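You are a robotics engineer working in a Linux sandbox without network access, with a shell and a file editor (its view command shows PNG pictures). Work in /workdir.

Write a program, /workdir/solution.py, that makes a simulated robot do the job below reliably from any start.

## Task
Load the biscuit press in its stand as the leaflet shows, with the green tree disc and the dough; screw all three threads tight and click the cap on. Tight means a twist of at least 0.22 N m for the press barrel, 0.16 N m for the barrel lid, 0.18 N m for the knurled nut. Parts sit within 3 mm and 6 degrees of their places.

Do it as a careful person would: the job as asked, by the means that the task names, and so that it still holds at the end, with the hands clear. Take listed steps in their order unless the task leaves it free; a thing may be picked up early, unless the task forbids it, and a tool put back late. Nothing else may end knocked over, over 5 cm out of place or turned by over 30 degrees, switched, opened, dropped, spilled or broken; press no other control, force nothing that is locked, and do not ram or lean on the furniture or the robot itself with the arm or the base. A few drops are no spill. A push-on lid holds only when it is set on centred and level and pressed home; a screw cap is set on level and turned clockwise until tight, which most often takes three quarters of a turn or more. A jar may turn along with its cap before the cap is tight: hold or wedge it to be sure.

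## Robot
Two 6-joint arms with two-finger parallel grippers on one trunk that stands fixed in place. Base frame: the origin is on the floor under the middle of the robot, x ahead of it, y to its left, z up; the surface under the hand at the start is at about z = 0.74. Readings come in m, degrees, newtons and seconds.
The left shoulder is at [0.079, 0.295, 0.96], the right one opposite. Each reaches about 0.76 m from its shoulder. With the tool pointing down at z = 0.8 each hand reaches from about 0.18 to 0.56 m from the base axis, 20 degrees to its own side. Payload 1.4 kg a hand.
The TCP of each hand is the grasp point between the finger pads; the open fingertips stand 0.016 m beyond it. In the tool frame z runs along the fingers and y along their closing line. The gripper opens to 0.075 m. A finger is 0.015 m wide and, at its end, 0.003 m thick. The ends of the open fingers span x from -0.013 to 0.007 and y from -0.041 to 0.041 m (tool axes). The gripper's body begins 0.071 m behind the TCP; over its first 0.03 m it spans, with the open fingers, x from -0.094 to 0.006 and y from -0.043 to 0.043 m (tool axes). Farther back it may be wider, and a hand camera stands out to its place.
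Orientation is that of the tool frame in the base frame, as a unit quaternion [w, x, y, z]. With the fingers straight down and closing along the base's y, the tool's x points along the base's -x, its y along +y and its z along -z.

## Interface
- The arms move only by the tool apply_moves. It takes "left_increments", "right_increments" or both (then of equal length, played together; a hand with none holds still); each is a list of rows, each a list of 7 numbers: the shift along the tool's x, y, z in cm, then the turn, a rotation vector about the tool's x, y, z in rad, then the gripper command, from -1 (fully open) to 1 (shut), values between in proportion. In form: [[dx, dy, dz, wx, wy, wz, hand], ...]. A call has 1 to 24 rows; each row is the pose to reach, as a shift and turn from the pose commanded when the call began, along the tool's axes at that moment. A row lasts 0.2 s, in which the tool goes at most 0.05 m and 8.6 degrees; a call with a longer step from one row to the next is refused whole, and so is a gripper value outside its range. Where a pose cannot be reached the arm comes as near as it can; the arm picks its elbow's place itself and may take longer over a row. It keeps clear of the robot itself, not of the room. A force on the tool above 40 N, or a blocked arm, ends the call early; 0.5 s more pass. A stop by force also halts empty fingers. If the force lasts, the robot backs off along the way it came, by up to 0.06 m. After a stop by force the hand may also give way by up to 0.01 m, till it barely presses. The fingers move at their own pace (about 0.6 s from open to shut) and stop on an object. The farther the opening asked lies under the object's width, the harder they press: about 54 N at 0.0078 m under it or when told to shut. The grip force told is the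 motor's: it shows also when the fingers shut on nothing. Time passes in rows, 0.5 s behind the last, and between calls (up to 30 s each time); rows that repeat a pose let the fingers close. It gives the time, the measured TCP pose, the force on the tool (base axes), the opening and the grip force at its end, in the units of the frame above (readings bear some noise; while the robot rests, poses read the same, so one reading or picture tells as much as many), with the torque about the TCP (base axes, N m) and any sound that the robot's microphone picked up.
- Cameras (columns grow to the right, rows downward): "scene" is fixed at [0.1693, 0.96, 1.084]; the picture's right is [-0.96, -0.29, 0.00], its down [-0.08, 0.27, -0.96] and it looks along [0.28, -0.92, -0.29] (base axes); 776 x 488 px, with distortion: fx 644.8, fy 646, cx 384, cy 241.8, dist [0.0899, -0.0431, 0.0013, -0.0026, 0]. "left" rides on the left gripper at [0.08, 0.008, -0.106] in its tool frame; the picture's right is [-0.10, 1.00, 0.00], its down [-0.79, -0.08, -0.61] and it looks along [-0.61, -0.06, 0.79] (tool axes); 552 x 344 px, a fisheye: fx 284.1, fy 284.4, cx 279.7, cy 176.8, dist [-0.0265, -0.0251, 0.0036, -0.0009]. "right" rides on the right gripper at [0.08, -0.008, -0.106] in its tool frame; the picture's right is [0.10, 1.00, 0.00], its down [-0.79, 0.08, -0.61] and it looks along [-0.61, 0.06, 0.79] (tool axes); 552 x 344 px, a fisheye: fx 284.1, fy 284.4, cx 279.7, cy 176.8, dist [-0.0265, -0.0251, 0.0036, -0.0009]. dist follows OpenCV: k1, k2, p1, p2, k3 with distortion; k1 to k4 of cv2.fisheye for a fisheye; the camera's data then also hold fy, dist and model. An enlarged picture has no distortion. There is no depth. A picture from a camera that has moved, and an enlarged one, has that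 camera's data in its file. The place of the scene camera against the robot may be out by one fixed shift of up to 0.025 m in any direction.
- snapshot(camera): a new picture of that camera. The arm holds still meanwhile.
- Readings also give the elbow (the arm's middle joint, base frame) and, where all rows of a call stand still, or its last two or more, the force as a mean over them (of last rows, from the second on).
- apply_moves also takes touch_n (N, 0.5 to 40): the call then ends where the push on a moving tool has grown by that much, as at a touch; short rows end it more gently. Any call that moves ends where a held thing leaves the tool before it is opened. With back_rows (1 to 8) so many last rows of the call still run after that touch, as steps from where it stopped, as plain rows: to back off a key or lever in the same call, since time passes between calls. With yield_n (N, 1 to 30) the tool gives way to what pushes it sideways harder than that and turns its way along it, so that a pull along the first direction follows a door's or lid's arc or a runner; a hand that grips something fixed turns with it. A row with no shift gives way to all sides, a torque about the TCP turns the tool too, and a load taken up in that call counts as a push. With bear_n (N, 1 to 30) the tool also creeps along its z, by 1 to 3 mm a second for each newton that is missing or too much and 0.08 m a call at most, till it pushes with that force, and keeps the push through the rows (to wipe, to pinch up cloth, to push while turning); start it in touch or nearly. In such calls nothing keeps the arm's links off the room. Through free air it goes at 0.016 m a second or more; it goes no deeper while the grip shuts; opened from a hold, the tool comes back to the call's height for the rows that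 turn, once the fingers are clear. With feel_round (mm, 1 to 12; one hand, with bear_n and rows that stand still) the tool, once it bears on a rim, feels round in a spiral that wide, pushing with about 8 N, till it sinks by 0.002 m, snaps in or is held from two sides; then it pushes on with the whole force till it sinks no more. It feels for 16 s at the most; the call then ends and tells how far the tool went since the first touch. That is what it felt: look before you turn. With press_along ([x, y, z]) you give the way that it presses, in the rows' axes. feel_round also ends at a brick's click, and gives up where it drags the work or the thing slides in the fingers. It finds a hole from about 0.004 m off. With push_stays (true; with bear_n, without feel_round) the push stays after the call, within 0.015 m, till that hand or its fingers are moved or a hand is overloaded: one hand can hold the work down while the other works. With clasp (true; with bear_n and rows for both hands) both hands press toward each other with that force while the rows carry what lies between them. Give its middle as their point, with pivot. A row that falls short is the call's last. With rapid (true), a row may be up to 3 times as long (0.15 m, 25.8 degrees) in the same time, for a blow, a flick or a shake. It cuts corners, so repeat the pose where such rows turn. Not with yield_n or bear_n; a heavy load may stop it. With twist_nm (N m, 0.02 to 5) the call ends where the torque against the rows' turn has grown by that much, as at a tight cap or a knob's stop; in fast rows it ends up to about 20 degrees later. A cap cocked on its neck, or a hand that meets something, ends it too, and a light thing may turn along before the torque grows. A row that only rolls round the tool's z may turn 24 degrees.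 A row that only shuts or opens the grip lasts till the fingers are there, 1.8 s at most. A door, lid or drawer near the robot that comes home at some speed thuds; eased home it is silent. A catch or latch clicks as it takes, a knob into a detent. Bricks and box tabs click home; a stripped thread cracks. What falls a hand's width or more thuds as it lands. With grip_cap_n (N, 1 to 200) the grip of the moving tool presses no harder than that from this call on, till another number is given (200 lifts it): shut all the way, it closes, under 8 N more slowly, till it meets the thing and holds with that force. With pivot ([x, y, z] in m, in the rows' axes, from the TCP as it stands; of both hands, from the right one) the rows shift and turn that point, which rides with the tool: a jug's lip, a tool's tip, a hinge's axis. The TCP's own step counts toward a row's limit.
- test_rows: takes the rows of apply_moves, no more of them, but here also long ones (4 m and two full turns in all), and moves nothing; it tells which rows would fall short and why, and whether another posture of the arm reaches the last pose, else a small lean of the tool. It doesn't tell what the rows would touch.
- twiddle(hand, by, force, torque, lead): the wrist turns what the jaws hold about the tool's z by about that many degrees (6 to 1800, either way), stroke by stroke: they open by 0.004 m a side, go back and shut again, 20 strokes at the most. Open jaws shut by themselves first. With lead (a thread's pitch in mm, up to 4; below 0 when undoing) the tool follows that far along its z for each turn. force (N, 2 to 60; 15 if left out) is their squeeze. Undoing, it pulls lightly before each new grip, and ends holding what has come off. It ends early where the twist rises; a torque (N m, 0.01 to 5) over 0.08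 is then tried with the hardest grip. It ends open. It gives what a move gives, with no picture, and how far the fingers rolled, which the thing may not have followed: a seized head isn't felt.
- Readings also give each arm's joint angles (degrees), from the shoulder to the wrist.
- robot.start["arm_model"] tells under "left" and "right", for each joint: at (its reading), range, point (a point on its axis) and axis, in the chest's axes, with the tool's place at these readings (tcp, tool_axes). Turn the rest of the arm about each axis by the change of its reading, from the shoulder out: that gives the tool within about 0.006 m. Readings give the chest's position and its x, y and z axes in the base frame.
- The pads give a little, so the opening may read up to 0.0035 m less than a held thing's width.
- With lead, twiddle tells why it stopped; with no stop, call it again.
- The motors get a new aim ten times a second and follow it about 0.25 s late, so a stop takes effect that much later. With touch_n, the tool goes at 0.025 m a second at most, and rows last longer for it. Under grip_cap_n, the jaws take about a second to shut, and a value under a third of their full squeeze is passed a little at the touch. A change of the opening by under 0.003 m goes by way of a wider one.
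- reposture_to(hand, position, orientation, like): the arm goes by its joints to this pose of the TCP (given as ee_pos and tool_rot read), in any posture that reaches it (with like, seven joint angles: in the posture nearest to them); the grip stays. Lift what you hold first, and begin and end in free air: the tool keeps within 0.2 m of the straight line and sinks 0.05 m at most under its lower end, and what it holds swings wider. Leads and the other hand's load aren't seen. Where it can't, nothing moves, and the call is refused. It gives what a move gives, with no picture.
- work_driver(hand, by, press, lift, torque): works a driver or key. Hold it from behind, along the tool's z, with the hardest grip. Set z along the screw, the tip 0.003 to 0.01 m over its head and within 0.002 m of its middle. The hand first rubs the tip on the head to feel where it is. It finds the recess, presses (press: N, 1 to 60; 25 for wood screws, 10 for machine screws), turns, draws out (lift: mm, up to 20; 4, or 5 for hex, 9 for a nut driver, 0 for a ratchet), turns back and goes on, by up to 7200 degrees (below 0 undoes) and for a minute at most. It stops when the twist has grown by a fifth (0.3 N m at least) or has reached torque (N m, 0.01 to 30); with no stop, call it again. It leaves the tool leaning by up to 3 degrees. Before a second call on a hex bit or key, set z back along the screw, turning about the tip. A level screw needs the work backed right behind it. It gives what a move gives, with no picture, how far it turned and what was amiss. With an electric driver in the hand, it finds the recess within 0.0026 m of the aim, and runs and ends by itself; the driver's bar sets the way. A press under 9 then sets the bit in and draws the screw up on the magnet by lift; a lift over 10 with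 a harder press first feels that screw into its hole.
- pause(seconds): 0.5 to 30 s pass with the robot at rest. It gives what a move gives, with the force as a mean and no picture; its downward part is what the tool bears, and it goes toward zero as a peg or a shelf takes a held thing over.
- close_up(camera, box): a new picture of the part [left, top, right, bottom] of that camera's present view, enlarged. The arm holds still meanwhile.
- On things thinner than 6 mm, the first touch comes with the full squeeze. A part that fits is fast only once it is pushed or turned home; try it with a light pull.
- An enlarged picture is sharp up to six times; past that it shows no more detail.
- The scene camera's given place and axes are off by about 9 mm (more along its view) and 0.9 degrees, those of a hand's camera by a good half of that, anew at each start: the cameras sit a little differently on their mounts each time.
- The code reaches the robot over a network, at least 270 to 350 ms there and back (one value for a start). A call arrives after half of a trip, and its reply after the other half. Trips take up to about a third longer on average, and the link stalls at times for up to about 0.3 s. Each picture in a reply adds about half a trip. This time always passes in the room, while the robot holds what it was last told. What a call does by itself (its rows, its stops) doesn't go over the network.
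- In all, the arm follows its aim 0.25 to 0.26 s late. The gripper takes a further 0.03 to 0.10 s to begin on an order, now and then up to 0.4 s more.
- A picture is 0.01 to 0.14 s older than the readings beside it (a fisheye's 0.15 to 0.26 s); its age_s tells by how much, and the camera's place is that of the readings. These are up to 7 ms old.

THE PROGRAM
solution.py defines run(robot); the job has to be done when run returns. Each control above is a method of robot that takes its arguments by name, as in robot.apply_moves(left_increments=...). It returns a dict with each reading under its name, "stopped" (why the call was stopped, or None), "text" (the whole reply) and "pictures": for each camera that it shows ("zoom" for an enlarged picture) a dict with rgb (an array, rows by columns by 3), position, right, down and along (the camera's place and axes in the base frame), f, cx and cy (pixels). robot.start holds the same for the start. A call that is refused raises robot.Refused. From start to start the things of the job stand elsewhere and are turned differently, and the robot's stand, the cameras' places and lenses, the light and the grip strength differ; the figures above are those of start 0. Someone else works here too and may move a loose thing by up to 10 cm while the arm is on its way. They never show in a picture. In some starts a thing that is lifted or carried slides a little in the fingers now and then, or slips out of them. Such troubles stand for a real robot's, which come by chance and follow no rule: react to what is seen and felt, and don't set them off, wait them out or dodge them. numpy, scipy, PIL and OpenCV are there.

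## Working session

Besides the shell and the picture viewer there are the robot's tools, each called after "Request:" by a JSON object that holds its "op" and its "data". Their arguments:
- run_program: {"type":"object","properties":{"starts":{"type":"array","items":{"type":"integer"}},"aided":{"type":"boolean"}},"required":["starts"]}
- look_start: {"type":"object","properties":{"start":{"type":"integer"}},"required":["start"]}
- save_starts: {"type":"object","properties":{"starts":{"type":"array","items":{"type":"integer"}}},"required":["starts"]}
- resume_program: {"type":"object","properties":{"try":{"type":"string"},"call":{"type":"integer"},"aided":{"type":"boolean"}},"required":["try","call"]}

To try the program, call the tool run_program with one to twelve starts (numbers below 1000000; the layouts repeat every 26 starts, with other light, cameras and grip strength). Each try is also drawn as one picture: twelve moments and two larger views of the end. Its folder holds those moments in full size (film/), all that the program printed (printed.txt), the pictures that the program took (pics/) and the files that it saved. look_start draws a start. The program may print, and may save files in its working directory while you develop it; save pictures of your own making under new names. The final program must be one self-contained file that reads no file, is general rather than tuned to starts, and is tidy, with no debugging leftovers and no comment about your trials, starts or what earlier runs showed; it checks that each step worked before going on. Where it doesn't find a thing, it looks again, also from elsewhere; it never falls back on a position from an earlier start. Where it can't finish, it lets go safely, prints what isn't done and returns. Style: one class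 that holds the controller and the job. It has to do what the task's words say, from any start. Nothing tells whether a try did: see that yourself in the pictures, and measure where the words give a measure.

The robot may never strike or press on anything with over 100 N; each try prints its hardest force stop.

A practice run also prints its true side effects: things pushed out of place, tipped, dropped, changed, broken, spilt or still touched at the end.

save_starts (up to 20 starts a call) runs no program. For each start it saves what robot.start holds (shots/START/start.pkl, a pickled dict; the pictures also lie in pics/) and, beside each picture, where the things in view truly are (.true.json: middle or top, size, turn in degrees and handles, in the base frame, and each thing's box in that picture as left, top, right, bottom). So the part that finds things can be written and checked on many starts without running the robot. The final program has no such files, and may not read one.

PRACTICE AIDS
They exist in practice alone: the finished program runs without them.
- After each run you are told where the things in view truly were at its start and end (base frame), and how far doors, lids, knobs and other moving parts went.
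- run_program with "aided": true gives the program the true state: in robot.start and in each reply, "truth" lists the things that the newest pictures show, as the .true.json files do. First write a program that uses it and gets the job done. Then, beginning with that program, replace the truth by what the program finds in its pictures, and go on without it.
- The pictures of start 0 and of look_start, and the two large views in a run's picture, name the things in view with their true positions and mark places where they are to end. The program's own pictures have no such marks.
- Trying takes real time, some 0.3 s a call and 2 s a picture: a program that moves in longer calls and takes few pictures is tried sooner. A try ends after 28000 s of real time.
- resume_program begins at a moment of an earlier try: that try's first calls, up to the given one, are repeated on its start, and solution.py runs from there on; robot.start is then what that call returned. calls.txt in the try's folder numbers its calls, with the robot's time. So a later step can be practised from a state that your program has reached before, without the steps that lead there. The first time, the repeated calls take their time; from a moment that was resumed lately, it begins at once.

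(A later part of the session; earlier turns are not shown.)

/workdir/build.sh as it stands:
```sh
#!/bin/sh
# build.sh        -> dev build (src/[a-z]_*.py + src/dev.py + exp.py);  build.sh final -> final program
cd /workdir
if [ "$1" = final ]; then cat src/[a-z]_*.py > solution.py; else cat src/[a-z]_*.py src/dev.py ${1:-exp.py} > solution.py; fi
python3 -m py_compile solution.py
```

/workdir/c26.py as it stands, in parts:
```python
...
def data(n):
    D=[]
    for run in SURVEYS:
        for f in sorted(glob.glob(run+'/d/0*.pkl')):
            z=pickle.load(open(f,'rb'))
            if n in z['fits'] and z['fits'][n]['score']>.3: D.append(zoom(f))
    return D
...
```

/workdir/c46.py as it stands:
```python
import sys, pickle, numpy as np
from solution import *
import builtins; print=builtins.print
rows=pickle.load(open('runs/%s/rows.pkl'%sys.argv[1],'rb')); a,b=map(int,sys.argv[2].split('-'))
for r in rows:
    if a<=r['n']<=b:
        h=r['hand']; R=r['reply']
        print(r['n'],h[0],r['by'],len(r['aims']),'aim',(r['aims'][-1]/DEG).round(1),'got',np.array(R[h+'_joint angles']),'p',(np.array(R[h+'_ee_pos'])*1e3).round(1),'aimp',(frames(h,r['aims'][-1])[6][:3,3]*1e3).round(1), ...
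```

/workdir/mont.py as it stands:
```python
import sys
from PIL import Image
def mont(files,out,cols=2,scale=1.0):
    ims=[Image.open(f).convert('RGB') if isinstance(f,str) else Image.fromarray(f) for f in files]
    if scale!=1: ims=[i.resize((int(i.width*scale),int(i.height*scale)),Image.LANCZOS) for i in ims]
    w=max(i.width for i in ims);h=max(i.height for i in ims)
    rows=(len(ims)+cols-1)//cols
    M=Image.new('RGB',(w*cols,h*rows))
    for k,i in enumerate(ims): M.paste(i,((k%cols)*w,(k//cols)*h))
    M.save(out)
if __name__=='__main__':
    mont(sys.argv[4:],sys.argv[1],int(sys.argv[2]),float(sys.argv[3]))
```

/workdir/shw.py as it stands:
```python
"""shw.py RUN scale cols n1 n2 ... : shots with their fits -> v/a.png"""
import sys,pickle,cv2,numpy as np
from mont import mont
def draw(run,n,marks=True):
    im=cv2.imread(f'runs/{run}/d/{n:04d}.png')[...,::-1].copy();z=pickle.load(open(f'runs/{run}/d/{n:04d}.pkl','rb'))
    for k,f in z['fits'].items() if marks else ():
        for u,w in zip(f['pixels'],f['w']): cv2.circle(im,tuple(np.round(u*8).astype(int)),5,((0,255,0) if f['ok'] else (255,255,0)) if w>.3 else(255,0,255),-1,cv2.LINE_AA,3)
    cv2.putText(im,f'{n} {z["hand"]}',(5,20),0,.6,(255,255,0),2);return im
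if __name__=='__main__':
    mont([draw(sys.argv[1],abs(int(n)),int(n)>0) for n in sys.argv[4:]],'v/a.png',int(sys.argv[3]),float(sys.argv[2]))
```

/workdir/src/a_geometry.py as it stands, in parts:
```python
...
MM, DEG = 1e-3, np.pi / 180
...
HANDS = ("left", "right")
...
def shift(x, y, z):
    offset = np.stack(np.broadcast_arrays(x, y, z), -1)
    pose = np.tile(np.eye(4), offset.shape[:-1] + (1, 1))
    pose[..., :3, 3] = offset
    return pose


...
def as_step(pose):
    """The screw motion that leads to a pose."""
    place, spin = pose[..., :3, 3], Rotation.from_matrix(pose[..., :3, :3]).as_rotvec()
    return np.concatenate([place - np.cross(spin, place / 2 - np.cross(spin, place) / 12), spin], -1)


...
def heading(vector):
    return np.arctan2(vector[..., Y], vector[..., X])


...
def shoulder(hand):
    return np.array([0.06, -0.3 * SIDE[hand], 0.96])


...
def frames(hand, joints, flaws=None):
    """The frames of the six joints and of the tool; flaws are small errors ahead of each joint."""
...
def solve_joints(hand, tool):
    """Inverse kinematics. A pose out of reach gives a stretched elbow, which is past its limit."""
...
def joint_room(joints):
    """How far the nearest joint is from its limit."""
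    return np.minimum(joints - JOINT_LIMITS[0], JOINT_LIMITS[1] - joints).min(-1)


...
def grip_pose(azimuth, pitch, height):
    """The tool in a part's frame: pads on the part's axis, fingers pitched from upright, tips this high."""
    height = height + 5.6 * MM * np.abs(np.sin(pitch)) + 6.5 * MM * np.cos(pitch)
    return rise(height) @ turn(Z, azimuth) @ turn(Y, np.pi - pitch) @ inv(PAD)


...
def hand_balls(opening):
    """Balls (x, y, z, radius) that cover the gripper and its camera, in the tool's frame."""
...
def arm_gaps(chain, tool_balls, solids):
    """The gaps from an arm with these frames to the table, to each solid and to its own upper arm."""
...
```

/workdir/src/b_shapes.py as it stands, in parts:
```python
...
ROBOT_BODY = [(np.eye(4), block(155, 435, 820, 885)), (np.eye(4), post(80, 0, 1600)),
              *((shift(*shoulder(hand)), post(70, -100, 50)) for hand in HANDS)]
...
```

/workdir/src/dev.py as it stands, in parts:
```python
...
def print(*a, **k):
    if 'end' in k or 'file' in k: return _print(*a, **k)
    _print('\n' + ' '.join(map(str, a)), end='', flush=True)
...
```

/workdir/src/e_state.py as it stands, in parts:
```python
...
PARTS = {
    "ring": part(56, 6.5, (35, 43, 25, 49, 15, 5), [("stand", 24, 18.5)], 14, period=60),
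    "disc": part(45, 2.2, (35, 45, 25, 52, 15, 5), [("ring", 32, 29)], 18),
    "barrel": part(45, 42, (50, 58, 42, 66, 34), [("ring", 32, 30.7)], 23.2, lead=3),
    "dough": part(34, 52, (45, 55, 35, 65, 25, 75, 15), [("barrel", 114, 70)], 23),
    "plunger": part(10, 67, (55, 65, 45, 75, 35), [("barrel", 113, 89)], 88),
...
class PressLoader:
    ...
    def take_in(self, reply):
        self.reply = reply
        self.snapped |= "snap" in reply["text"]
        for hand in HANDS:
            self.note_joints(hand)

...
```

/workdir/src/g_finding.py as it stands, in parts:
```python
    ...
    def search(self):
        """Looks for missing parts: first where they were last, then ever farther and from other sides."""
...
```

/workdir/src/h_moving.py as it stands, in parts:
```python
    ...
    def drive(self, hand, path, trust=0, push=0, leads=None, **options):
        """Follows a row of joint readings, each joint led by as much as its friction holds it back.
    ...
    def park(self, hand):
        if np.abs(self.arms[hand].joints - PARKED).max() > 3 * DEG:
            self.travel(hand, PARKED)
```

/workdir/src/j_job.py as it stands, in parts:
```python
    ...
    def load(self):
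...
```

View /workdir/v/a.png

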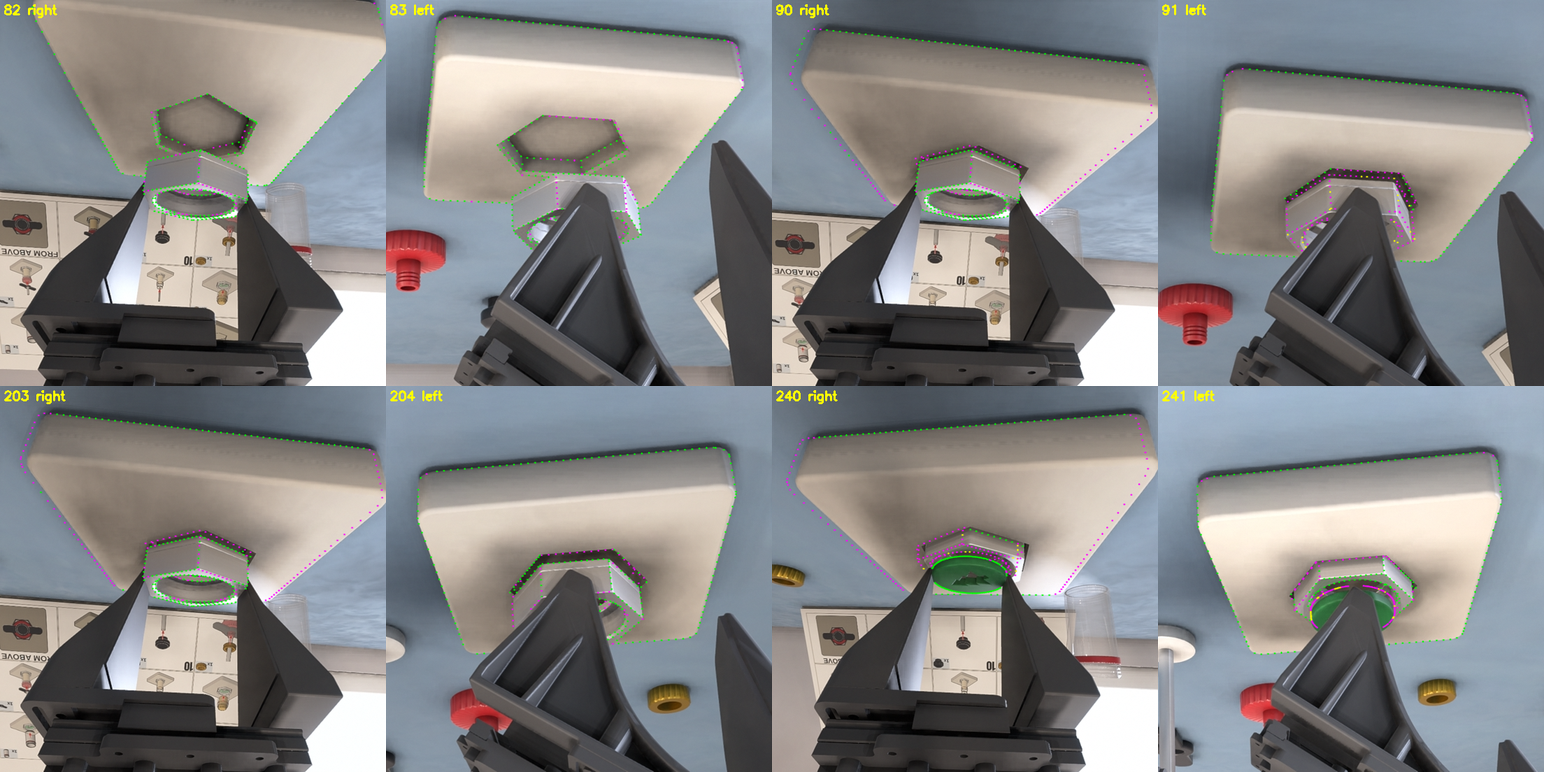

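```bash
cd /workdir; ./lg 036_start90 | sed -n '/checkpoint bar call/,$p' | grep -v 'stops so far: [0-9]*, the hardest at 40 N *$' | cut -c1-150| head -40; python3 shw.py 036_start90 0.6 4 392 395 398 402 407 424 429 438
```

```text
== checkpoint bar call 383 time 762.2 real 800
   #386r bar 0.74/1/2.0
   #387 wide right
Trying again: no grip on the bar can bring it to its place.
   #389r bar 0.72/0/1.1
   #390 wide right
Trying again: no grip on the bar can bring it to its place.
   #392r bar 0.74/1/1.4
   #393 wide right
PICK bar right cost 14.6 pitch 54 at [ 754.91 -304.99  739.93] tilt 0 VIA [0.35 0.07]
   #395r bar 0.62/2/1.7
   #398r MISS-bar 0.12/0/0.7
   #399 retook 2 sway [ 2.3  0.1 -0.3 -0.   0.4  0. ]
   #402r bar 0.58/2/1.6
   #404 retook 2 sway [-5.8 -1.   0.4  0.1 -1.1 -0.3]
   #407r bar 0.37/0/0.4 s11.2
   #410 apply_moves stops so far: 1, the hardest at 40 N|stopped in row 7 (right hand): the force on the tool passed its limit at 40 N (the readings a
   #411 apply_moves stops so far: 2, the hardest at 40 N|stopped in row 10 (right hand): the arm was blocked; the commanded pose is now the measured o
   #412 apply_moves stops so far: 2, the hardest at 40 N  s2.8
Trying again: the fingers missed the bar.
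   #415 apply_moves stops so far: 3, the hardest at 40 N|stopped in row 6 (right hand): the arm was blocked; the commanded pose is now the measured on
   #418 wide right bar
   #419r bar 0.68/1/1.5
   #421r bar 0.77/0/0.9
   #422 wide right
PICK bar right cost 16.1 pitch 54 at [ 754.78 -305.47  739.96] tilt 0 VIA [0.35 0.08]
   #424r bar 0.57/0/0.4
   #426 retook 2 sway [-5.4 -1.   0.7  0.2 -0.9 -0.4]
   #429r MISS-bar 0.31/1/0.9
   #430 retook 2 sway [ 7.5  0.7 -0.1 -0.2  1.2  0.4]
   #433r bar 0.52/2/2.0
   #435 retook 2 sway [-11.1  -2.1   0.7   0.5  -2.3  -0.6]
   #438r bar 0.37/1/1.0
   #440 apply_moves stops so far: 3, the hardest at 40 N  s4.6
   #441 apply_moves stops so far: 3, the hardest at 40 N  s6.8
   #442 apply_moves stops so far: 3, the hardest at 40 N  s6.2
   #443 apply_moves stops so far: 3, the hardest at 40 N  s20.4
Trying again: the fingers missed the bar.
   #446 apply_moves stops so far: 4, the hardest at 40 N|stopped in row 6 (right hand): the arm was blocked; the commanded pose is now the measured on
   #448 apply_moves stops so far: 5, the hardest at 40 N|stopped in row 11 (right hand): the arm was blocked; the commanded pose is now the measured o
```

View /workdir/v/a.png

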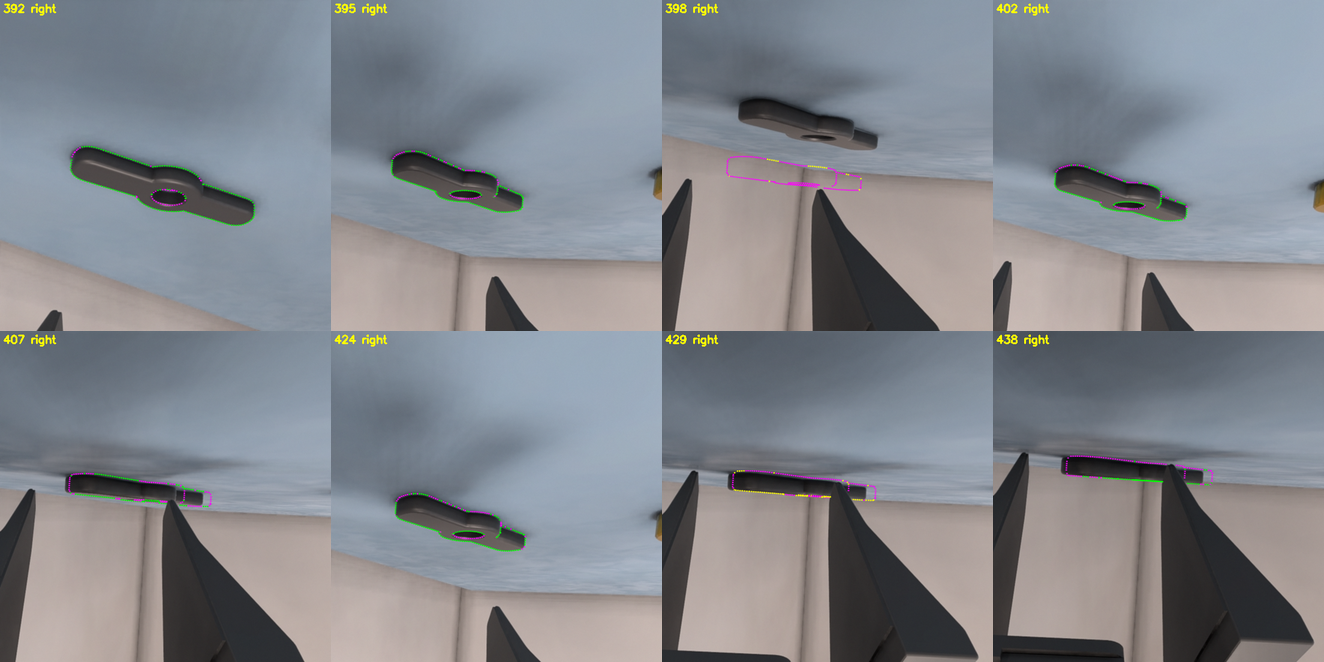

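```bash
cd /workdir; cat > e4.py <<'EOF'
def experiment(d):
    h = 'right'
    def q(): return np.delete(d.reply[h + '_joint angles'], 2)
    def sample(tag, n=8):
        out = [(d.reply['time'], *q()[1:4], d.reply[h + '_ee_pos'][2] * 1e3)]
        for _ in range(n):
            d.take_in(d.robot.pause(seconds=0.5)); out.append((d.reply['time'], *q()[1:4], d.reply[h + '_ee_pos'][2] * 1e3))
        print(tag, 'aim', solve_joints(h, d.arms[h].command)[1:4] / DEG, d.arms[h].command[2, 3] * 1e3); print(np.array(out).T.round(1))
    def to(j, n, ease=False):
        j = np.array(j) * DEG; p = np.linspace(d.arms[h].joints, j, n + 1)
        if ease: p = p[0] + (j - p[0]) * ((1 - np.cos(np.linspace(0, np.pi, n + 1))) / 2)[:, None]
        d.drive(h, p[1:])
    d.park('left')
    to([-7.5, 40, 70, 20, 75, -12], 20, True); sample('mid', 3)
    to([-7.5, 58, 52, 13, 75, -12], 12, True); sample('far slow')
    to([-6, 70, 36, 17, 75, -12], 4); sample('farther fast')
    to([-7.5, 58, 52, 13, 75, -12], 5); sample('back fast')
    to([-7.5, 40, 70, 20, 75, -12], 12, True); sample('mid', 5)
    to([-7.5, 58, 52, 13, 75, -12], 5); sample('far fast')
    to([-7.5, 40, 70, 20, 75, -12], 12, True); sample('mid', 5)
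    to([-6, 78, 25, 20, 75, -12], 24, True); sample('farthest slow')
    to([-6, 76, 25, 20, 75, -12], 1); sample('kick 2')
    to([-6, 72, 25, 20, 75, -12], 1); sample('kick 4')
    to([-7.5, 40, 70, 20, 75, -12], 20, True); sample('mid', 5)
    d.park('right')
    rng = np.random.default_rng(1); data = []; t0 = time.time()
    while time.time() - t0 < 150:
        hand = HANDS[int(rng.random() < 0.3)]
        T = shift(rng.uniform(.17, .28), rng.uniform(-.05, .45), rng.uniform(.745, .8)) @ grip_pose(rng.uniform(-np.pi, np.pi), rng.uniform(-45, 57) * DEG, 0)
        j = solve_joints(hand, T)
        if joint_room(j) < DEG: continue
        g = arm_gaps(frames(hand, j[None]), hand_balls(.075), ROBOT_BODY)[0, 1:].min()
        if not -0.01 < g < 0.05: continue
        m = inv(d.arms[hand].command) @ np.array([shift(.1, 0, .1) @ T, T])
        rows = np.c_[100 * m[:, :3, 3], as_step(m)[:, 3:], [-1, -1]]
        try: r = d.robot.r.test_rows(**{hand + '_increments': rows.tolist()})
        except d.robot.Refused as e: r = dict(text='REFUSED %s' % e)
        data.append((hand, T, g, {k: v for k, v in r.items() if k != 'truth'}))
    pickle.dump(data, open('probe.pkl', 'wb'))
EOF
./build.sh e4.py
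```

```text
(no output)
```

Request:
{"op": "run_program", "data": {"starts": [90], "aided": true}}

```text
start 90: the program ran to its end; ended at 335 s after 622 calls; force stops 0; side effects: none; picture: runs/037_start90/film.png
truly, at the start (base frame, m): filling stand middle [0.527, 0.046, 0.752], turned 35.0 degrees; disc ring middle [0.242, 0.108, 0.749], turned -139.0 degrees; tree disc middle [0.338, 0.245, 0.76], turned -38.0 degrees; chilled dough roll middle [0.36, -0.042, 0.772], turned 122.0 degrees; press plunger middle [0.519, -0.13, 0.807], turned 11.0 degrees; finger bar middle [0.754, -0.304, 0.744], turned 64.0 degrees; press barrel middle [0.5, 0.213, 0.785], turned -54.0 degrees; barrel lid middle [0.529, -0.243, 0.757], turned 101.0 degrees; knurled nut middle [0.685, -0.214, 0.746], turned 110.0 degrees; push cap middle [0.406, -0.152, 0.753], turned -76.0 degrees; heart disc middle [0.4, 0.197, 0.76], turned -38.0 degrees; disc rest middle [0.338, 0.245, 0.749], turned -38.0 degrees; star disc middle [0.277, 0.294, 0.76], turned -38.0 degrees; dough coaster middle [0.159, 0.194, 0.743], turned -45.0 degrees; biscuit press leaflet middle [0.644, 0.32, 0.873], turned -48.0 degrees
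truly, at the end (base frame, m): filling stand middle [0.527, 0.046, 0.752], turned 35.0 degrees; disc ring middle [0.242, 0.108, 0.749], turned -139.0 degrees; tree disc middle [0.338, 0.245, 0.76], turned -38.0 degrees; chilled dough roll middle [0.36, -0.042, 0.772], turned 122.0 degrees; press plunger middle [0.519, -0.13, 0.807], turned 11.0 degrees; finger bar middle [0.754, -0.304, 0.744], turned 64.0 degrees; press barrel middle [0.5, 0.213, 0.785], turned -54.0 degrees; barrel lid middle [0.529, -0.243, 0.757], turned 101.0 degrees; knurled nut middle [0.685, -0.214, 0.746], turned 110.0 degrees; push cap middle [0.406, -0.152, 0.753], turned -76.0 degrees; star disc middle [0.277, 0.294, 0.76], turned -38.0 degrees; disc rest middle [0.338, 0.245, 0.749], turned -38.0 degrees; heart disc middle [0.4, 0.197, 0.76], turned -38.0 degrees; dough coaster middle [0.159, 0.194, 0.743], turned -45.0 degrees; biscuit press leaflet middle [0.644, 0.32, 0.873], turned -48.0 degrees
calls 90 pics 0 real 225 in calls 75
```

```bash
cd /workdir; cat runs/037_start90/log.txt | cut -c1-140; python3 -c "
import pickle,re,collections
D=pickle.load(open('runs/037_start90/probe.pkl','rb'));print(len(D))
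for x in D[:4]: print(x[0],x[2],x[3])
print(collections.Counter(re.sub(r'[-0-9.]+','N',x[3]['text']) for x in D).most_common(8))
" | cut -c1-1500
```

```text
mid aim [40.79 69.63 19.62] 945.3164911631663
[[ 10.9  12.3  13.6  15. ]
 [ 40.   40.   40.   40. ]
 [ 70.1  70.   70.   70. ]
 [ 19.9  19.9  19.9  19.9]
 [949.6 949.7 949.6 949.6]]
far slow aim [58.89 51.63 12.62] 901.2175351653542
[[ 18.3  19.7  21.   22.4  23.7  25.   26.4  27.7  29.1]
 [ 58.1  58.1  58.1  58.1  58.1  58.1  58.1  58.1  58.2]
 [ 52.1  52.1  52.1  52.1  52.1  52.1  52.   52.   52. ]
 [ 13.4  13.4  13.4  13.4  13.4  13.4  13.4  13.4  13.4]
 [903.6 903.9 903.9 904.  904.  904.1 904.1 904.1 904.1]]
farther fast aim [70.93 35.63 17.38] 865.934099179166
[[ 30.7  32.1  33.4  34.8  36.1  37.5  38.9  40.2  41.6]
 [ 71.7  72.1  72.1  72.1  72.1  72.1  72.1  72.   72. ]
 [ 34.2  34.1  34.1  34.2  34.2  34.2  34.2  34.2  34.3]
 [ 19.4  18.7  18.7  18.7  18.7  18.7  18.7  18.7  18.7]
 [861.1 859.5 859.5 859.4 859.4 859.3 859.3 859.3 859.2]]
back fast aim [57.11 52.37 12.62] 915.7306840682836
[[ 43.6  45.   46.3  47.7  49.   50.4  51.7  53.1  54.4]
 [ 58.4  58.3  58.3  58.3  58.3  58.3  58.2  58.2  58.2]
 [ 53.6  52.3  52.3  52.3  52.3  52.3  52.2  52.2  52.2]
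 [ 12.4  12.8  12.8  12.8  12.8  12.8  12.8  12.8  12.8]
 [893.  902.1 902.3 902.5 903.  903.2 903.4 903.6 903.8]]
mid aim [39.21 70.37 20.38] 953.8633820099866
[[ 57.7  59.1  60.4  61.8  63.2  64.5]
 [ 40.   40.   40.   40.   40.   40. ]
 [ 70.4  70.4  70.4  70.4  70.4  70.4]
 [ 19.5  19.5  19.5  19.5  19.5  19.5]
 [948.3 948.1 948.2 948.2 948.2 948.3]]
far fast aim [58.89 51.63 12.62] 901.2254973521581
[[ 66.4  67.8  69.1  70.5  71.8  73.2  74.5  75.9  77.2]
 [ 58.2  58.2  58.2  58.2  58.2  58.2  58.3  58.3  58.3]
 [ 51.6  51.6  51.6  51.6  51.6  51.6  51.6  51.6  51.5]
 [ 13.9  13.8  13.8  13.8  13.8  13.8  13.8  13.8  13.8]
 [905.5 905.8 905.7 905.6 905.6 905.5 905.5 905.4 905.4]]
mid aim [39.21 70.37 20.38] 953.7040637962883
[[ 80.5  81.8  83.2  84.6  85.9  87.3]
 [ 40.3  40.3  40.2  40.2  40.2  40.2]
 [ 69.8  69.8  69.8  69.8  69.8  69.8]
 [ 19.7  19.7  19.7  19.7  19.7  19.7]
 [949.4 949.3 949.3 949.3 949.3 949.3]]
   #57 apply_moves stops so far: 1|stopped in row 24 (right hand): the arm was blocked; the commanded pose is now the measured one 
   #58 pause stops so far: 1 
   #59 pause stops so far: 1 
   #60 pause stops so far: 1 
   #61 pause stops so far: 1 
   #62 pause stops so far: 1 
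   #63 pause stops so far: 1 
   #64 pause stops so far: 1 
   #65 pause stops so far: 1 
farthest slow aim [82.26 21.93 23.59] 814.3000000000001
[[ 93.4  94.8  96.1  97.4  98.8 100.1 101.5 102.8 104.2]
 [ 82.2  81.1  81.1  81.1  81.1  81.1  81.1  81.1  81.1]
 [ 22.   22.9  23.4  23.5  23.5  23.5  23.5  23.5  23.6]
 [ 23.6  22.1  22.1  22.1  22.1  22.1  22.1  22.1  22.1]
 [814.3 824.5 820.8 820.8 820.7 820.6 820.5 820.4 820.4]]
   #66 apply_moves stops so far: 1 
   #67 pause stops so far: 1 
   #68 pause stops so far: 1 
   #69 pause stops so far: 1 
   #70 pause stops so far: 1 
   #71 pause stops so far: 1 
   #72 pause stops so far: 1 
   #73 pause stops so far: 1 
   #74 pause stops so far: 1 
kick 2 aim [75.05 25.37 19.62] 886.9203617852797
[[105.5 106.8 108.1 109.5 110.9 112.2 113.5 114.9 116.2]
 [ 77.1  78.1  78.1  78.   78.   78.   78.   78.   78. ]
 [ 20.5  20.   20.   20.1  20.1  20.1  20.1  20.1  20.2]
 [ 22.9  23.1  23.1  23.1  23.1  23.   23.   23.   23. ]
 [888.6 880.1 880.1 880.2 880.3 880.3 880.4 880.5 880.5]]
   #75 apply_moves stops so far: 1 
   #76 pause stops so far: 1 
   #77 pause stops so far: 1 
   #78 pause stops so far: 1 
   #79 pause stops so far: 1 
   #80 pause stops so far: 1 
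   #81 pause stops so far: 1 
   #82 pause stops so far: 1 
   #83 pause stops so far: 1 
kick 4 aim [71.06 25.37 19.62] 935.1397278761453
[[117.5 118.8 120.2 121.6 122.9 124.3 125.7 127.  128.3]
 [ 69.6  69.   69.   69.   69.1  69.1  69.1  69.1  69.1]
 [ 26.3  26.7  26.3  26.3  26.3  26.2  26.2  26.2  26.1]
 [ 18.5  18.7  18.7  18.7  18.7  18.7  18.7  18.7  18.7]
 [949.2 952.5 955.8 955.8 955.9 955.9 956.  956.  956. ]]
   #84 apply_moves stops so far: 2|stopped in row 20 (right hand): the arm was blocked; the commanded pose is now the measured one 
   #85 pause stops so far: 2 
   #86 pause stops so far: 2 
   #87 pause stops so far: 2 
   #88 pause stops so far: 2 
   #89 pause stops so far: 2 
mid aim [39.13 73.48 20.38] 932.9
[[133.7 135.1 136.5 137.8 139.2 140.5]
 [ 39.1  39.1  39.1  39.1  39.1  39.1]
 [ 73.5  72.8  72.7  72.7  72.7  72.7]
 [ 20.4  20.4  20.4  20.4  20.4  20.4]
 [932.9 938.2 938.4 938.6 938.6 938.8]]
   #90 apply_moves stops so far: 2 
532
left -0.003378267482231405 {'stopped': None, 'text': "left hand would fall short: row 2 (row 2: the arm would meet the robot's body; short by 0.021 m and 0.0 degrees; no clear posture reaches the last pose from here; it does with the tool turned by [0.0, 15.0, 3.0] degrees about the base axes)", 'left hand would fall short': "row 2 (row 2: the arm would meet the robot's body; short by 0.021 m and 0.0 degrees; no clear posture reaches the last pose from here; it does with the tool turned by [0.0, 15.0, 3.0] degrees about the base axes)", 'pictures': {}}
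left -0.0027574851068957115 {'stopped': None, 'text': "left hand would fall short: row 2 (row 2: the arm would meet the robot's body; short by 0.024 m and 0.0 degrees; no clear posture reaches the last pose from here; it does with the tool turned by [-1.0, 15.0, 1.0] degrees about the base axes)", 'left hand would fall short': "row 2 (row 2: the arm would meet the robot's body; short by 0.024 m and 0.0 degrees; no clear posture reaches the last pose from here; it does with the tool turned by [-1.0, 15.0, 1.0] degrees about the base axes)", 'pictures': {}}
left 0.043109235271503184 {'stopped': None, 'text': 'every row is in reach', 'every row is in reach': '', 'pictures': {}}
right 0.028507812380790712 {'stopped': None, 'text': 'right hand would fall short: row 1, 2 (row 1: joint 4 at its end (1 is at the shoulder); short by 0.07 m and 10.0 degrees; another posture of the arm reaches the last pose)', 'right hand would fall short': 'row 1, 2 (row 1: joint 4 at its end (1 is at the shoulder); short by 0.07 m and 10.0 degrees; another posture of the arm reaches the last pose)', 'pictures': {}}
[('every row is in reach', 328), ("left hand would fall short: row N (row N: the arm would meet the robot's body; short by N m and N degrees; no clear posture reaches the last pose from here; it does with the tool turned by [N, N, N] degrees about the base axes)", 97), ('left hand would fall short: row N (row N: joint N at its end (N is at the shoulder); short by N m and N degrees; another posture of the arm reaches the last pose)', 17), ("left hand would fall short: row N (row N: the arm would meet the robot's body; short by N m and N degrees; no clear posture reaches the last pose from here)", 16), ('right hand would fall short: row N, N (row N: joint N at its end (N is at the shoulder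); short by N m and N degrees; another posture of the arm reaches the last pose)', 12), ('right hand would fall short: row N (row N: joint N at its end (N is at the shoulder); short by N m and N degrees; another posture of the arm reaches the last pose)', 12), ("right hand would fall short: row N (row N: the arm would meet the robot's body; short by N m and N degrees; no clear posture reaches the last pose from here; it does with the tool turned by [N, N, N] degrees about the base axes)", 12), ('left hand would fall short: row N, N (row N: joint N at its end (N is at the shoulder); short by N m and N degrees; another posture of the arm reaches the last pose)', 11)]
```

```bash
cd /workdir; export OMP_NUM_THREADS=1 OPENBLAS_NUM_THREADS=1; cat off.py; cat c38.py | head -40; cat > c47.py <<'EOF'
from off import *
L=pickle.load(open('layouts.pkl','rb'))
for k in range(26):
    s=''
    for n,p in L[k][0].items():
        if n in PARTS or n=='stand':
            r=[norm((p[:3,3]-shoulder(h))[:2]) for h in HANDS]
            if min(r)>0.56 or n=='stand' or p[0,3]<0.26: s+=' %s(%.0f,%.0f) r%.0f'%(n,*p[:2,3]*1e3,min(r)*1e3)+('/%.0f'%(max(r)*1e3) if n=='stand' else '')+(' yaw%.0f'%(heading(p[:,0])/DEG) if n=='bar' else '')
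    print(k,s)
EOF
python3 c47.py; python3 c46.py 035_start30 1-2000 | awk '{print}' | python3 -c "
import sys,re
for l in sys.stdin:
    a=[float(x) for x in re.search(r'aim \[(.*?)\]',l).group(1).split()]
    if a[2]<45: print(l.strip()[:200])
" | head -30
```

```text
"""offline helpers: loads the program's code and saved shots"""
import glob,pickle,sys,time
exec(compile(''.join(open(f).read() for f in sorted(glob.glob('/workdir/src/[a-z]_*.py')))+open('/workdir/src/dev.py').read().split('class Spy')[0],'prog','exec'))
SURVEYS=sorted(glob.glob('/workdir/runs/02[345]_start*'),key=lambda r:int(r[-2:]))
def blank(cls=None):
    s=pickle.load(open('/workdir/shots/0/start.pkl','rb'))
    return (cls or PressLoader)(Record(start=s,pause=lambda **k:s,snapshot=lambda **k:s))
def wides(run):
    for f in sorted(glob.glob(run+'/d/w*.pkl')):
        z=pickle.load(open(f,'rb'));z['rgb']=cv2.imread(f[:-3]+'png')[...,::-1].copy();z['file']=f;yield z
def truth(run): return pickle.load(open(run+'/truth.pkl','rb'))
def zoom(f):
    z=pickle.load(open(f,'rb'));rgb=cv2.imread(f[:-3]+'png')[...,::-1].copy()
    return Record(rgb=rgb,maps={},image=cv2.GaussianBlur(rgb.astype(np.float32),(0,0),.7),fingers={h:fingers_mesh(z['opening'][h]) for h in HANDS},file=f,**z)
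def loader(run,cls=None):
    d=blank(cls)
    for z in wides(run):
        h=z['hand'];d.arms[h].lens=dict(z['lens'],rgb=z['rgb']);d.arms[h].mount=d.value[h,'camera']=inv(frames(h,z['joints'][h])[6])@d.read_camera(z['lens'])
    for h in HANDS: d.arms[h].joints=PARKED
    return d
np.set_printoptions(suppress=True, linewidth=220, precision=2)
def state(run,tag,cls=None):
    d=blank(cls);vars(d).update(pickle.load(open('/workdir/runs/%s/state_%s.pkl'%(run,tag),'rb'))[1]);return d
def why(d,n,h,final=False,top=4):
    names=['table']+[m for m in d.things if m!=n for s in SOLIDS[m]]+['plate','trunk','shl','shr','own']
    g=d.grips(n,final)[0].reshape(-1,4,4);q=d.joints_for(h,d.pose(n)@g);G=d.gaps(h,q,PARTS[n].opening,d.solids([n]));room=joint_room(q)/DEG
    for i in np.argsort(-np.minimum(room,G.min(1)*1e3*4))[:top]:
        print(n,h,'pitch %.0f'%(180-lean(g[i])/DEG),((g[i]@PAD)[:3,3]*1e3).round(),(q[i]/DEG).round(),'room %.0f'%room[i],[(names[j],round(float(G[i,j])*1e3,1)) for j in np.argsort(G[i])[:2]])
from c36 import *
from multiprocessing import Pool
def replay(run,upto=130,base=15,tilt=.5):
    d=blank(R);d.carry=1
    rows=pickle.load(open('%s/rows.pkl'%run,'rb'))
    q0={h:[r['q0'] for r in rows if r['hand']==h][0] for h in HANDS}
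    m=(loader(run) if run[-11:-8] in('023','024','025') else state(run.split('/')[-1],'ring'))
    for h in HANDS:
        d.arms[h].mount=d.value[h,'camera']=m.arms[h].mount; d.arms[h].joints=PARKED
        d.loosen((h,0),doubts(base,base,tilt))
    tot=[]
    for f in sorted(glob.glob('%s/d/0*.pkl'%run)):
        n=int(f[-8:-4])
        if n>upto: break
        z=zoom(f);h=z.hand
        for name in z.fits:
            if name not in HANDS and (z.parent.get(name) is not None or name not in z.truth or name not in z.poses or name in('dough','star','heart','disc')): continue
            d.note_tool(h,z.tool);d.arms[OTHER[h]].joints=PARKED
            if name not in HANDS and name not in d.things:
                p=true_pose(z.truth[name]);p[2,3]=TABLE
                d.assume(name,p,doubts(.5,.3,.1,.4 if name=='stand' else 3))
            fit=d.match(z,name);ok=d.observe(z,name,.5);tot.append(fit.surprise)
    s='%s n %d sur %.1f'%(run[-11:],len(tot),np.mean(tot));out=[]
    for h in HANDS:
        e=(d.true_frames(h,q0[h])[6]-frames(h,q0[h])[6])[:3,3]*1e3
        e2=(frames(h,q0[h],[d.value[h,i] for i in range(6)])[6]-frames(h,q0[h])[6])[:3,3]*1e3
        j=np.array([as_step(d.value[h,i])[3+a]/DEG for i,a in enumerate(JOINT_AXES)]);b=as_step(d.value[h,0])*U
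        s+='\n  %s base %s tcp %s nosag %s'%(j.round(1),b[:5].round(1),e.round(1),e2.round(1));out.append(np.r_[j,b[:5],e,e2,d.value[h,'sag']/DEG])
    return s,out
with Pool(2) as p: o=p.map(replay,['runs/031_start4','runs/030_start1','runs/027_start2']+SURVEYS)
print('\n'.join(s for s,_ in o[:12]));a=np.array([x for _,y in o for x in y]);print(a.mean(0),'\n',a.std(0),'\n',abs(a).max(0))
0  stand(421,78) r424/523
1  stand(392,40) r422/475 ring(661,140) r622 bar(642,17) r647 yaw114 lid(546,10) r566
2  stand(559,-82) r545/628
3  stand(465,-32) r486/524 plunger(619,-200) r568 barrel(636,19) r641 cap(633,-297) r573
4  stand(499,74) r494/577 ring(251,-29) r332 lid(595,-111) r567 nut(693,-12) r695 cap(755,-137) r714
5  stand(354,41) r392/450 ring(644,292) r584 lid(592,93) r571 cap(564,-10) r581
6  stand(467,117) r446/583 plunger(604,88) r584 barrel(624,212) r571
7  stand(507,-34) r520/558
8  stand(520,-3) r548/551 barrel(686,71) r667
9  stand(373,29) r414/454 ring(236,211) r197 dough(204,443) r203 nut(234,-231) r187
10  stand(475,-27) r497/528 ring(626,-45) r621 disc(624,221) r570 plunger(631,43) r626
11  stand(444,18) r476/499 cap(586,-30) r591
12  stand(527,46) r532/581 ring(242,108) r265 bar(754,-304) r694 yaw64 nut(685,-214) r631
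13  stand(426,29) r455/492 ring(584,7) r600 plunger(648,-122) r614 cap(622,-207) r570
14  stand(423,158) r390/584 disc(720,360) r663 barrel(653,169) r607
15  stand(324,39) r371/430 nut(216,-178) r198
16  stand(400,29) r435/473 plunger(596,135) r561 bar(603,57) r595 yaw173
17  stand(524,-142) r490/641 nut(637,-288) r577 cap(734,-331) r675
18  stand(362,100) r362/501 disc(591,113) r563 lid(639,-303) r579 cap(649,-100) r622
19  stand(388,42) r417/474 lid(593,-10) r607
20  stand(459,-99) r447/564
21  stand(600,-64) r589/651 dough(656,157) r613 cap(626,-343) r568
22  stand(405,-61) r420/499 plunger(669,57) r656 barrel(559,-14) r575
23  stand(387,120) r373/532 ring(220,244) r170 lid(257,51) r318 cap(228,-88) r270
24  stand(634,28) r635/661 disc(659,283) r599 bar(672,-389) r618 yaw-39
25  stand(543,35) r551/588
519 r drive 4 aim [24.3 78.7 40.8  9.7 92.6  5.8] got [24.6 78.2  0.  40.5 10.  92.9  6. ] p [682.1 -19.6 764.8] aimp [681. -23. 757.] F [-5.6, -2.2, 1.2] 1008.3
521 r drive 1 aim [24.3 80.9 37.7 10.7 92.3  5.5] got [24.6 80.8  0.  36.4 11.3 92.8  5.9] p [685.8 -17.6 759.1] aimp [683.5 -21.7 751.1] F [-6.4, -2.2, 1.7] 1009.8
522 r drive 10 aim [25.  85.7 30.4 12.4 92.8  6.2] got [24.8 84.9  0.  29.5 12.7 92.5  5.6] p [693.2 -11.1 756.8] aimp [687.1 -11.  742.1] F [3.2, 0.9, -1.1] 1012.6
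523 r drive 10 aim [25.  85.7 30.4 12.4 92.8  6.2] got [24.8 84.   0.  33.  11.2 92.4  5.7] p [687.5 -13.  747.6] aimp [687.1 -11.  742.1] F [-2.0, -1.1, 1.5] 1015.4
524 r drive 10 aim [25.  85.7 30.4 12.4 92.8  6.2] got [24.8 84.   0.  32.6 12.  92.6  5.9] p [686.4 -13.5 746.8] aimp [687.1 -11.  742.1] F [-1.9, -1.1, 1.0] 1018.3
525 r drive 10 aim [25.  85.7 30.4 12.4 92.8  6.2] got [24.7 84.8  0.  30.8 12.4 92.5  5.8] p [690.1 -12.8 750.3] aimp [687.1 -11.  742.1] F [-0.7, -0.1, 0.6] 1021.2
526 r pick 1 aim [25.  85.8 30.2 12.4 92.8  6.2] got [24.9 85.4  0.  30.1 11.8 92.9  6.1] p [692.1 -11.  750. ] aimp [687.7 -10.8 742.5] F [-2.2, -0.8, 1.0] 1023.0
527 r drive 6 aim [24.7 79.3 31.  16.  92.6  6. ] got [24.8 81.4  0.  30.4 17.  92.9  6. ] p [688.7 -14.4 779.3] aimp [694.9 -10.5 802.7] F [1.9, 0.9, -1.7] 1025.0
637 r drive 4 aim [13.6 81.7 35.5  8.7 94.7  6.3] got [13.7 80.1  0.  37.3  7.4 94.6  6.3] p [ 739.6 -142.6  773.1] aimp [ 738.3 -145.4  764. ] F [-3.2, -0.9, 1.7] 1262.8
639 r drive 1 aim [13.9 84.4 31.3 10.3 94.   6.9] got [13.8 83.4  0.  31.9  9.8 94.4  6.8] p [ 742.4 -139.8  766.1] aimp [ 739.8 -138.6  758. ] F [-2.5, 0.1, 1.5] 1264.5
640 r drive 10 aim [14.2 91.1 19.8 14.2 94.5  6.8] got [14.  90.6  0.  20.5 13.7 94.3  6.3] p [ 746.7 -136.1  751.2] aimp [ 745.8 -133.8  749.5] F [-1.3, -0.2, 0.1] 1267.3
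641 r drive 10 aim [14.2 91.1 19.8 14.2 94.5  6.8] got [14.  90.7  0.  19.8 14.9 94.3  6.7] p [ 745.7 -136.6  752.4] aimp [ 745.8 -133.8  749.5] F [-0.3, -0.3, -0.5] 1270.1
642 r drive 10 aim [14.2 91.1 19.8 14.2 94.5  6.8] got [14.  91.3  0.  17.1 16.7 94.3  6.6] p [ 747.6 -136.5  759.4] aimp [ 745.8 -133.8  749.5] F [1.4, 0.1, -0.6] 1272.9
643 r drive 10 aim [14.2 91.1 19.8 14.2 94.5  6.8] got [14.  91.2  0.  17.9 15.5 94.3  6.5] p [ 749.  -135.8  759.1] aimp [ 745.8 -133.8  749.5] F [0.2, -0.3, 0.1] 1275.7
644 r pick 1 aim [14.3 92.4 16.9 15.7 94.5  6.8] got [14.  91.1  0.  18.2 15.5 94.2  6.5] p [ 748.4 -136.   758.5] aimp [ 746.6 -133.6  750.5] F [0.6, 0.7, 0.6] 1277.0
645 r drive 6 aim [14.1 83.1 23.  17.5 94.3  6.7] got [13.9 84.9  0.  19.6 19.6 94.2  6.6] p [ 750.5 -135.8  810. ] aimp [ 750.4 -134.3  811.6] F [2.0, 0.2, 0.0] 1279.0
```

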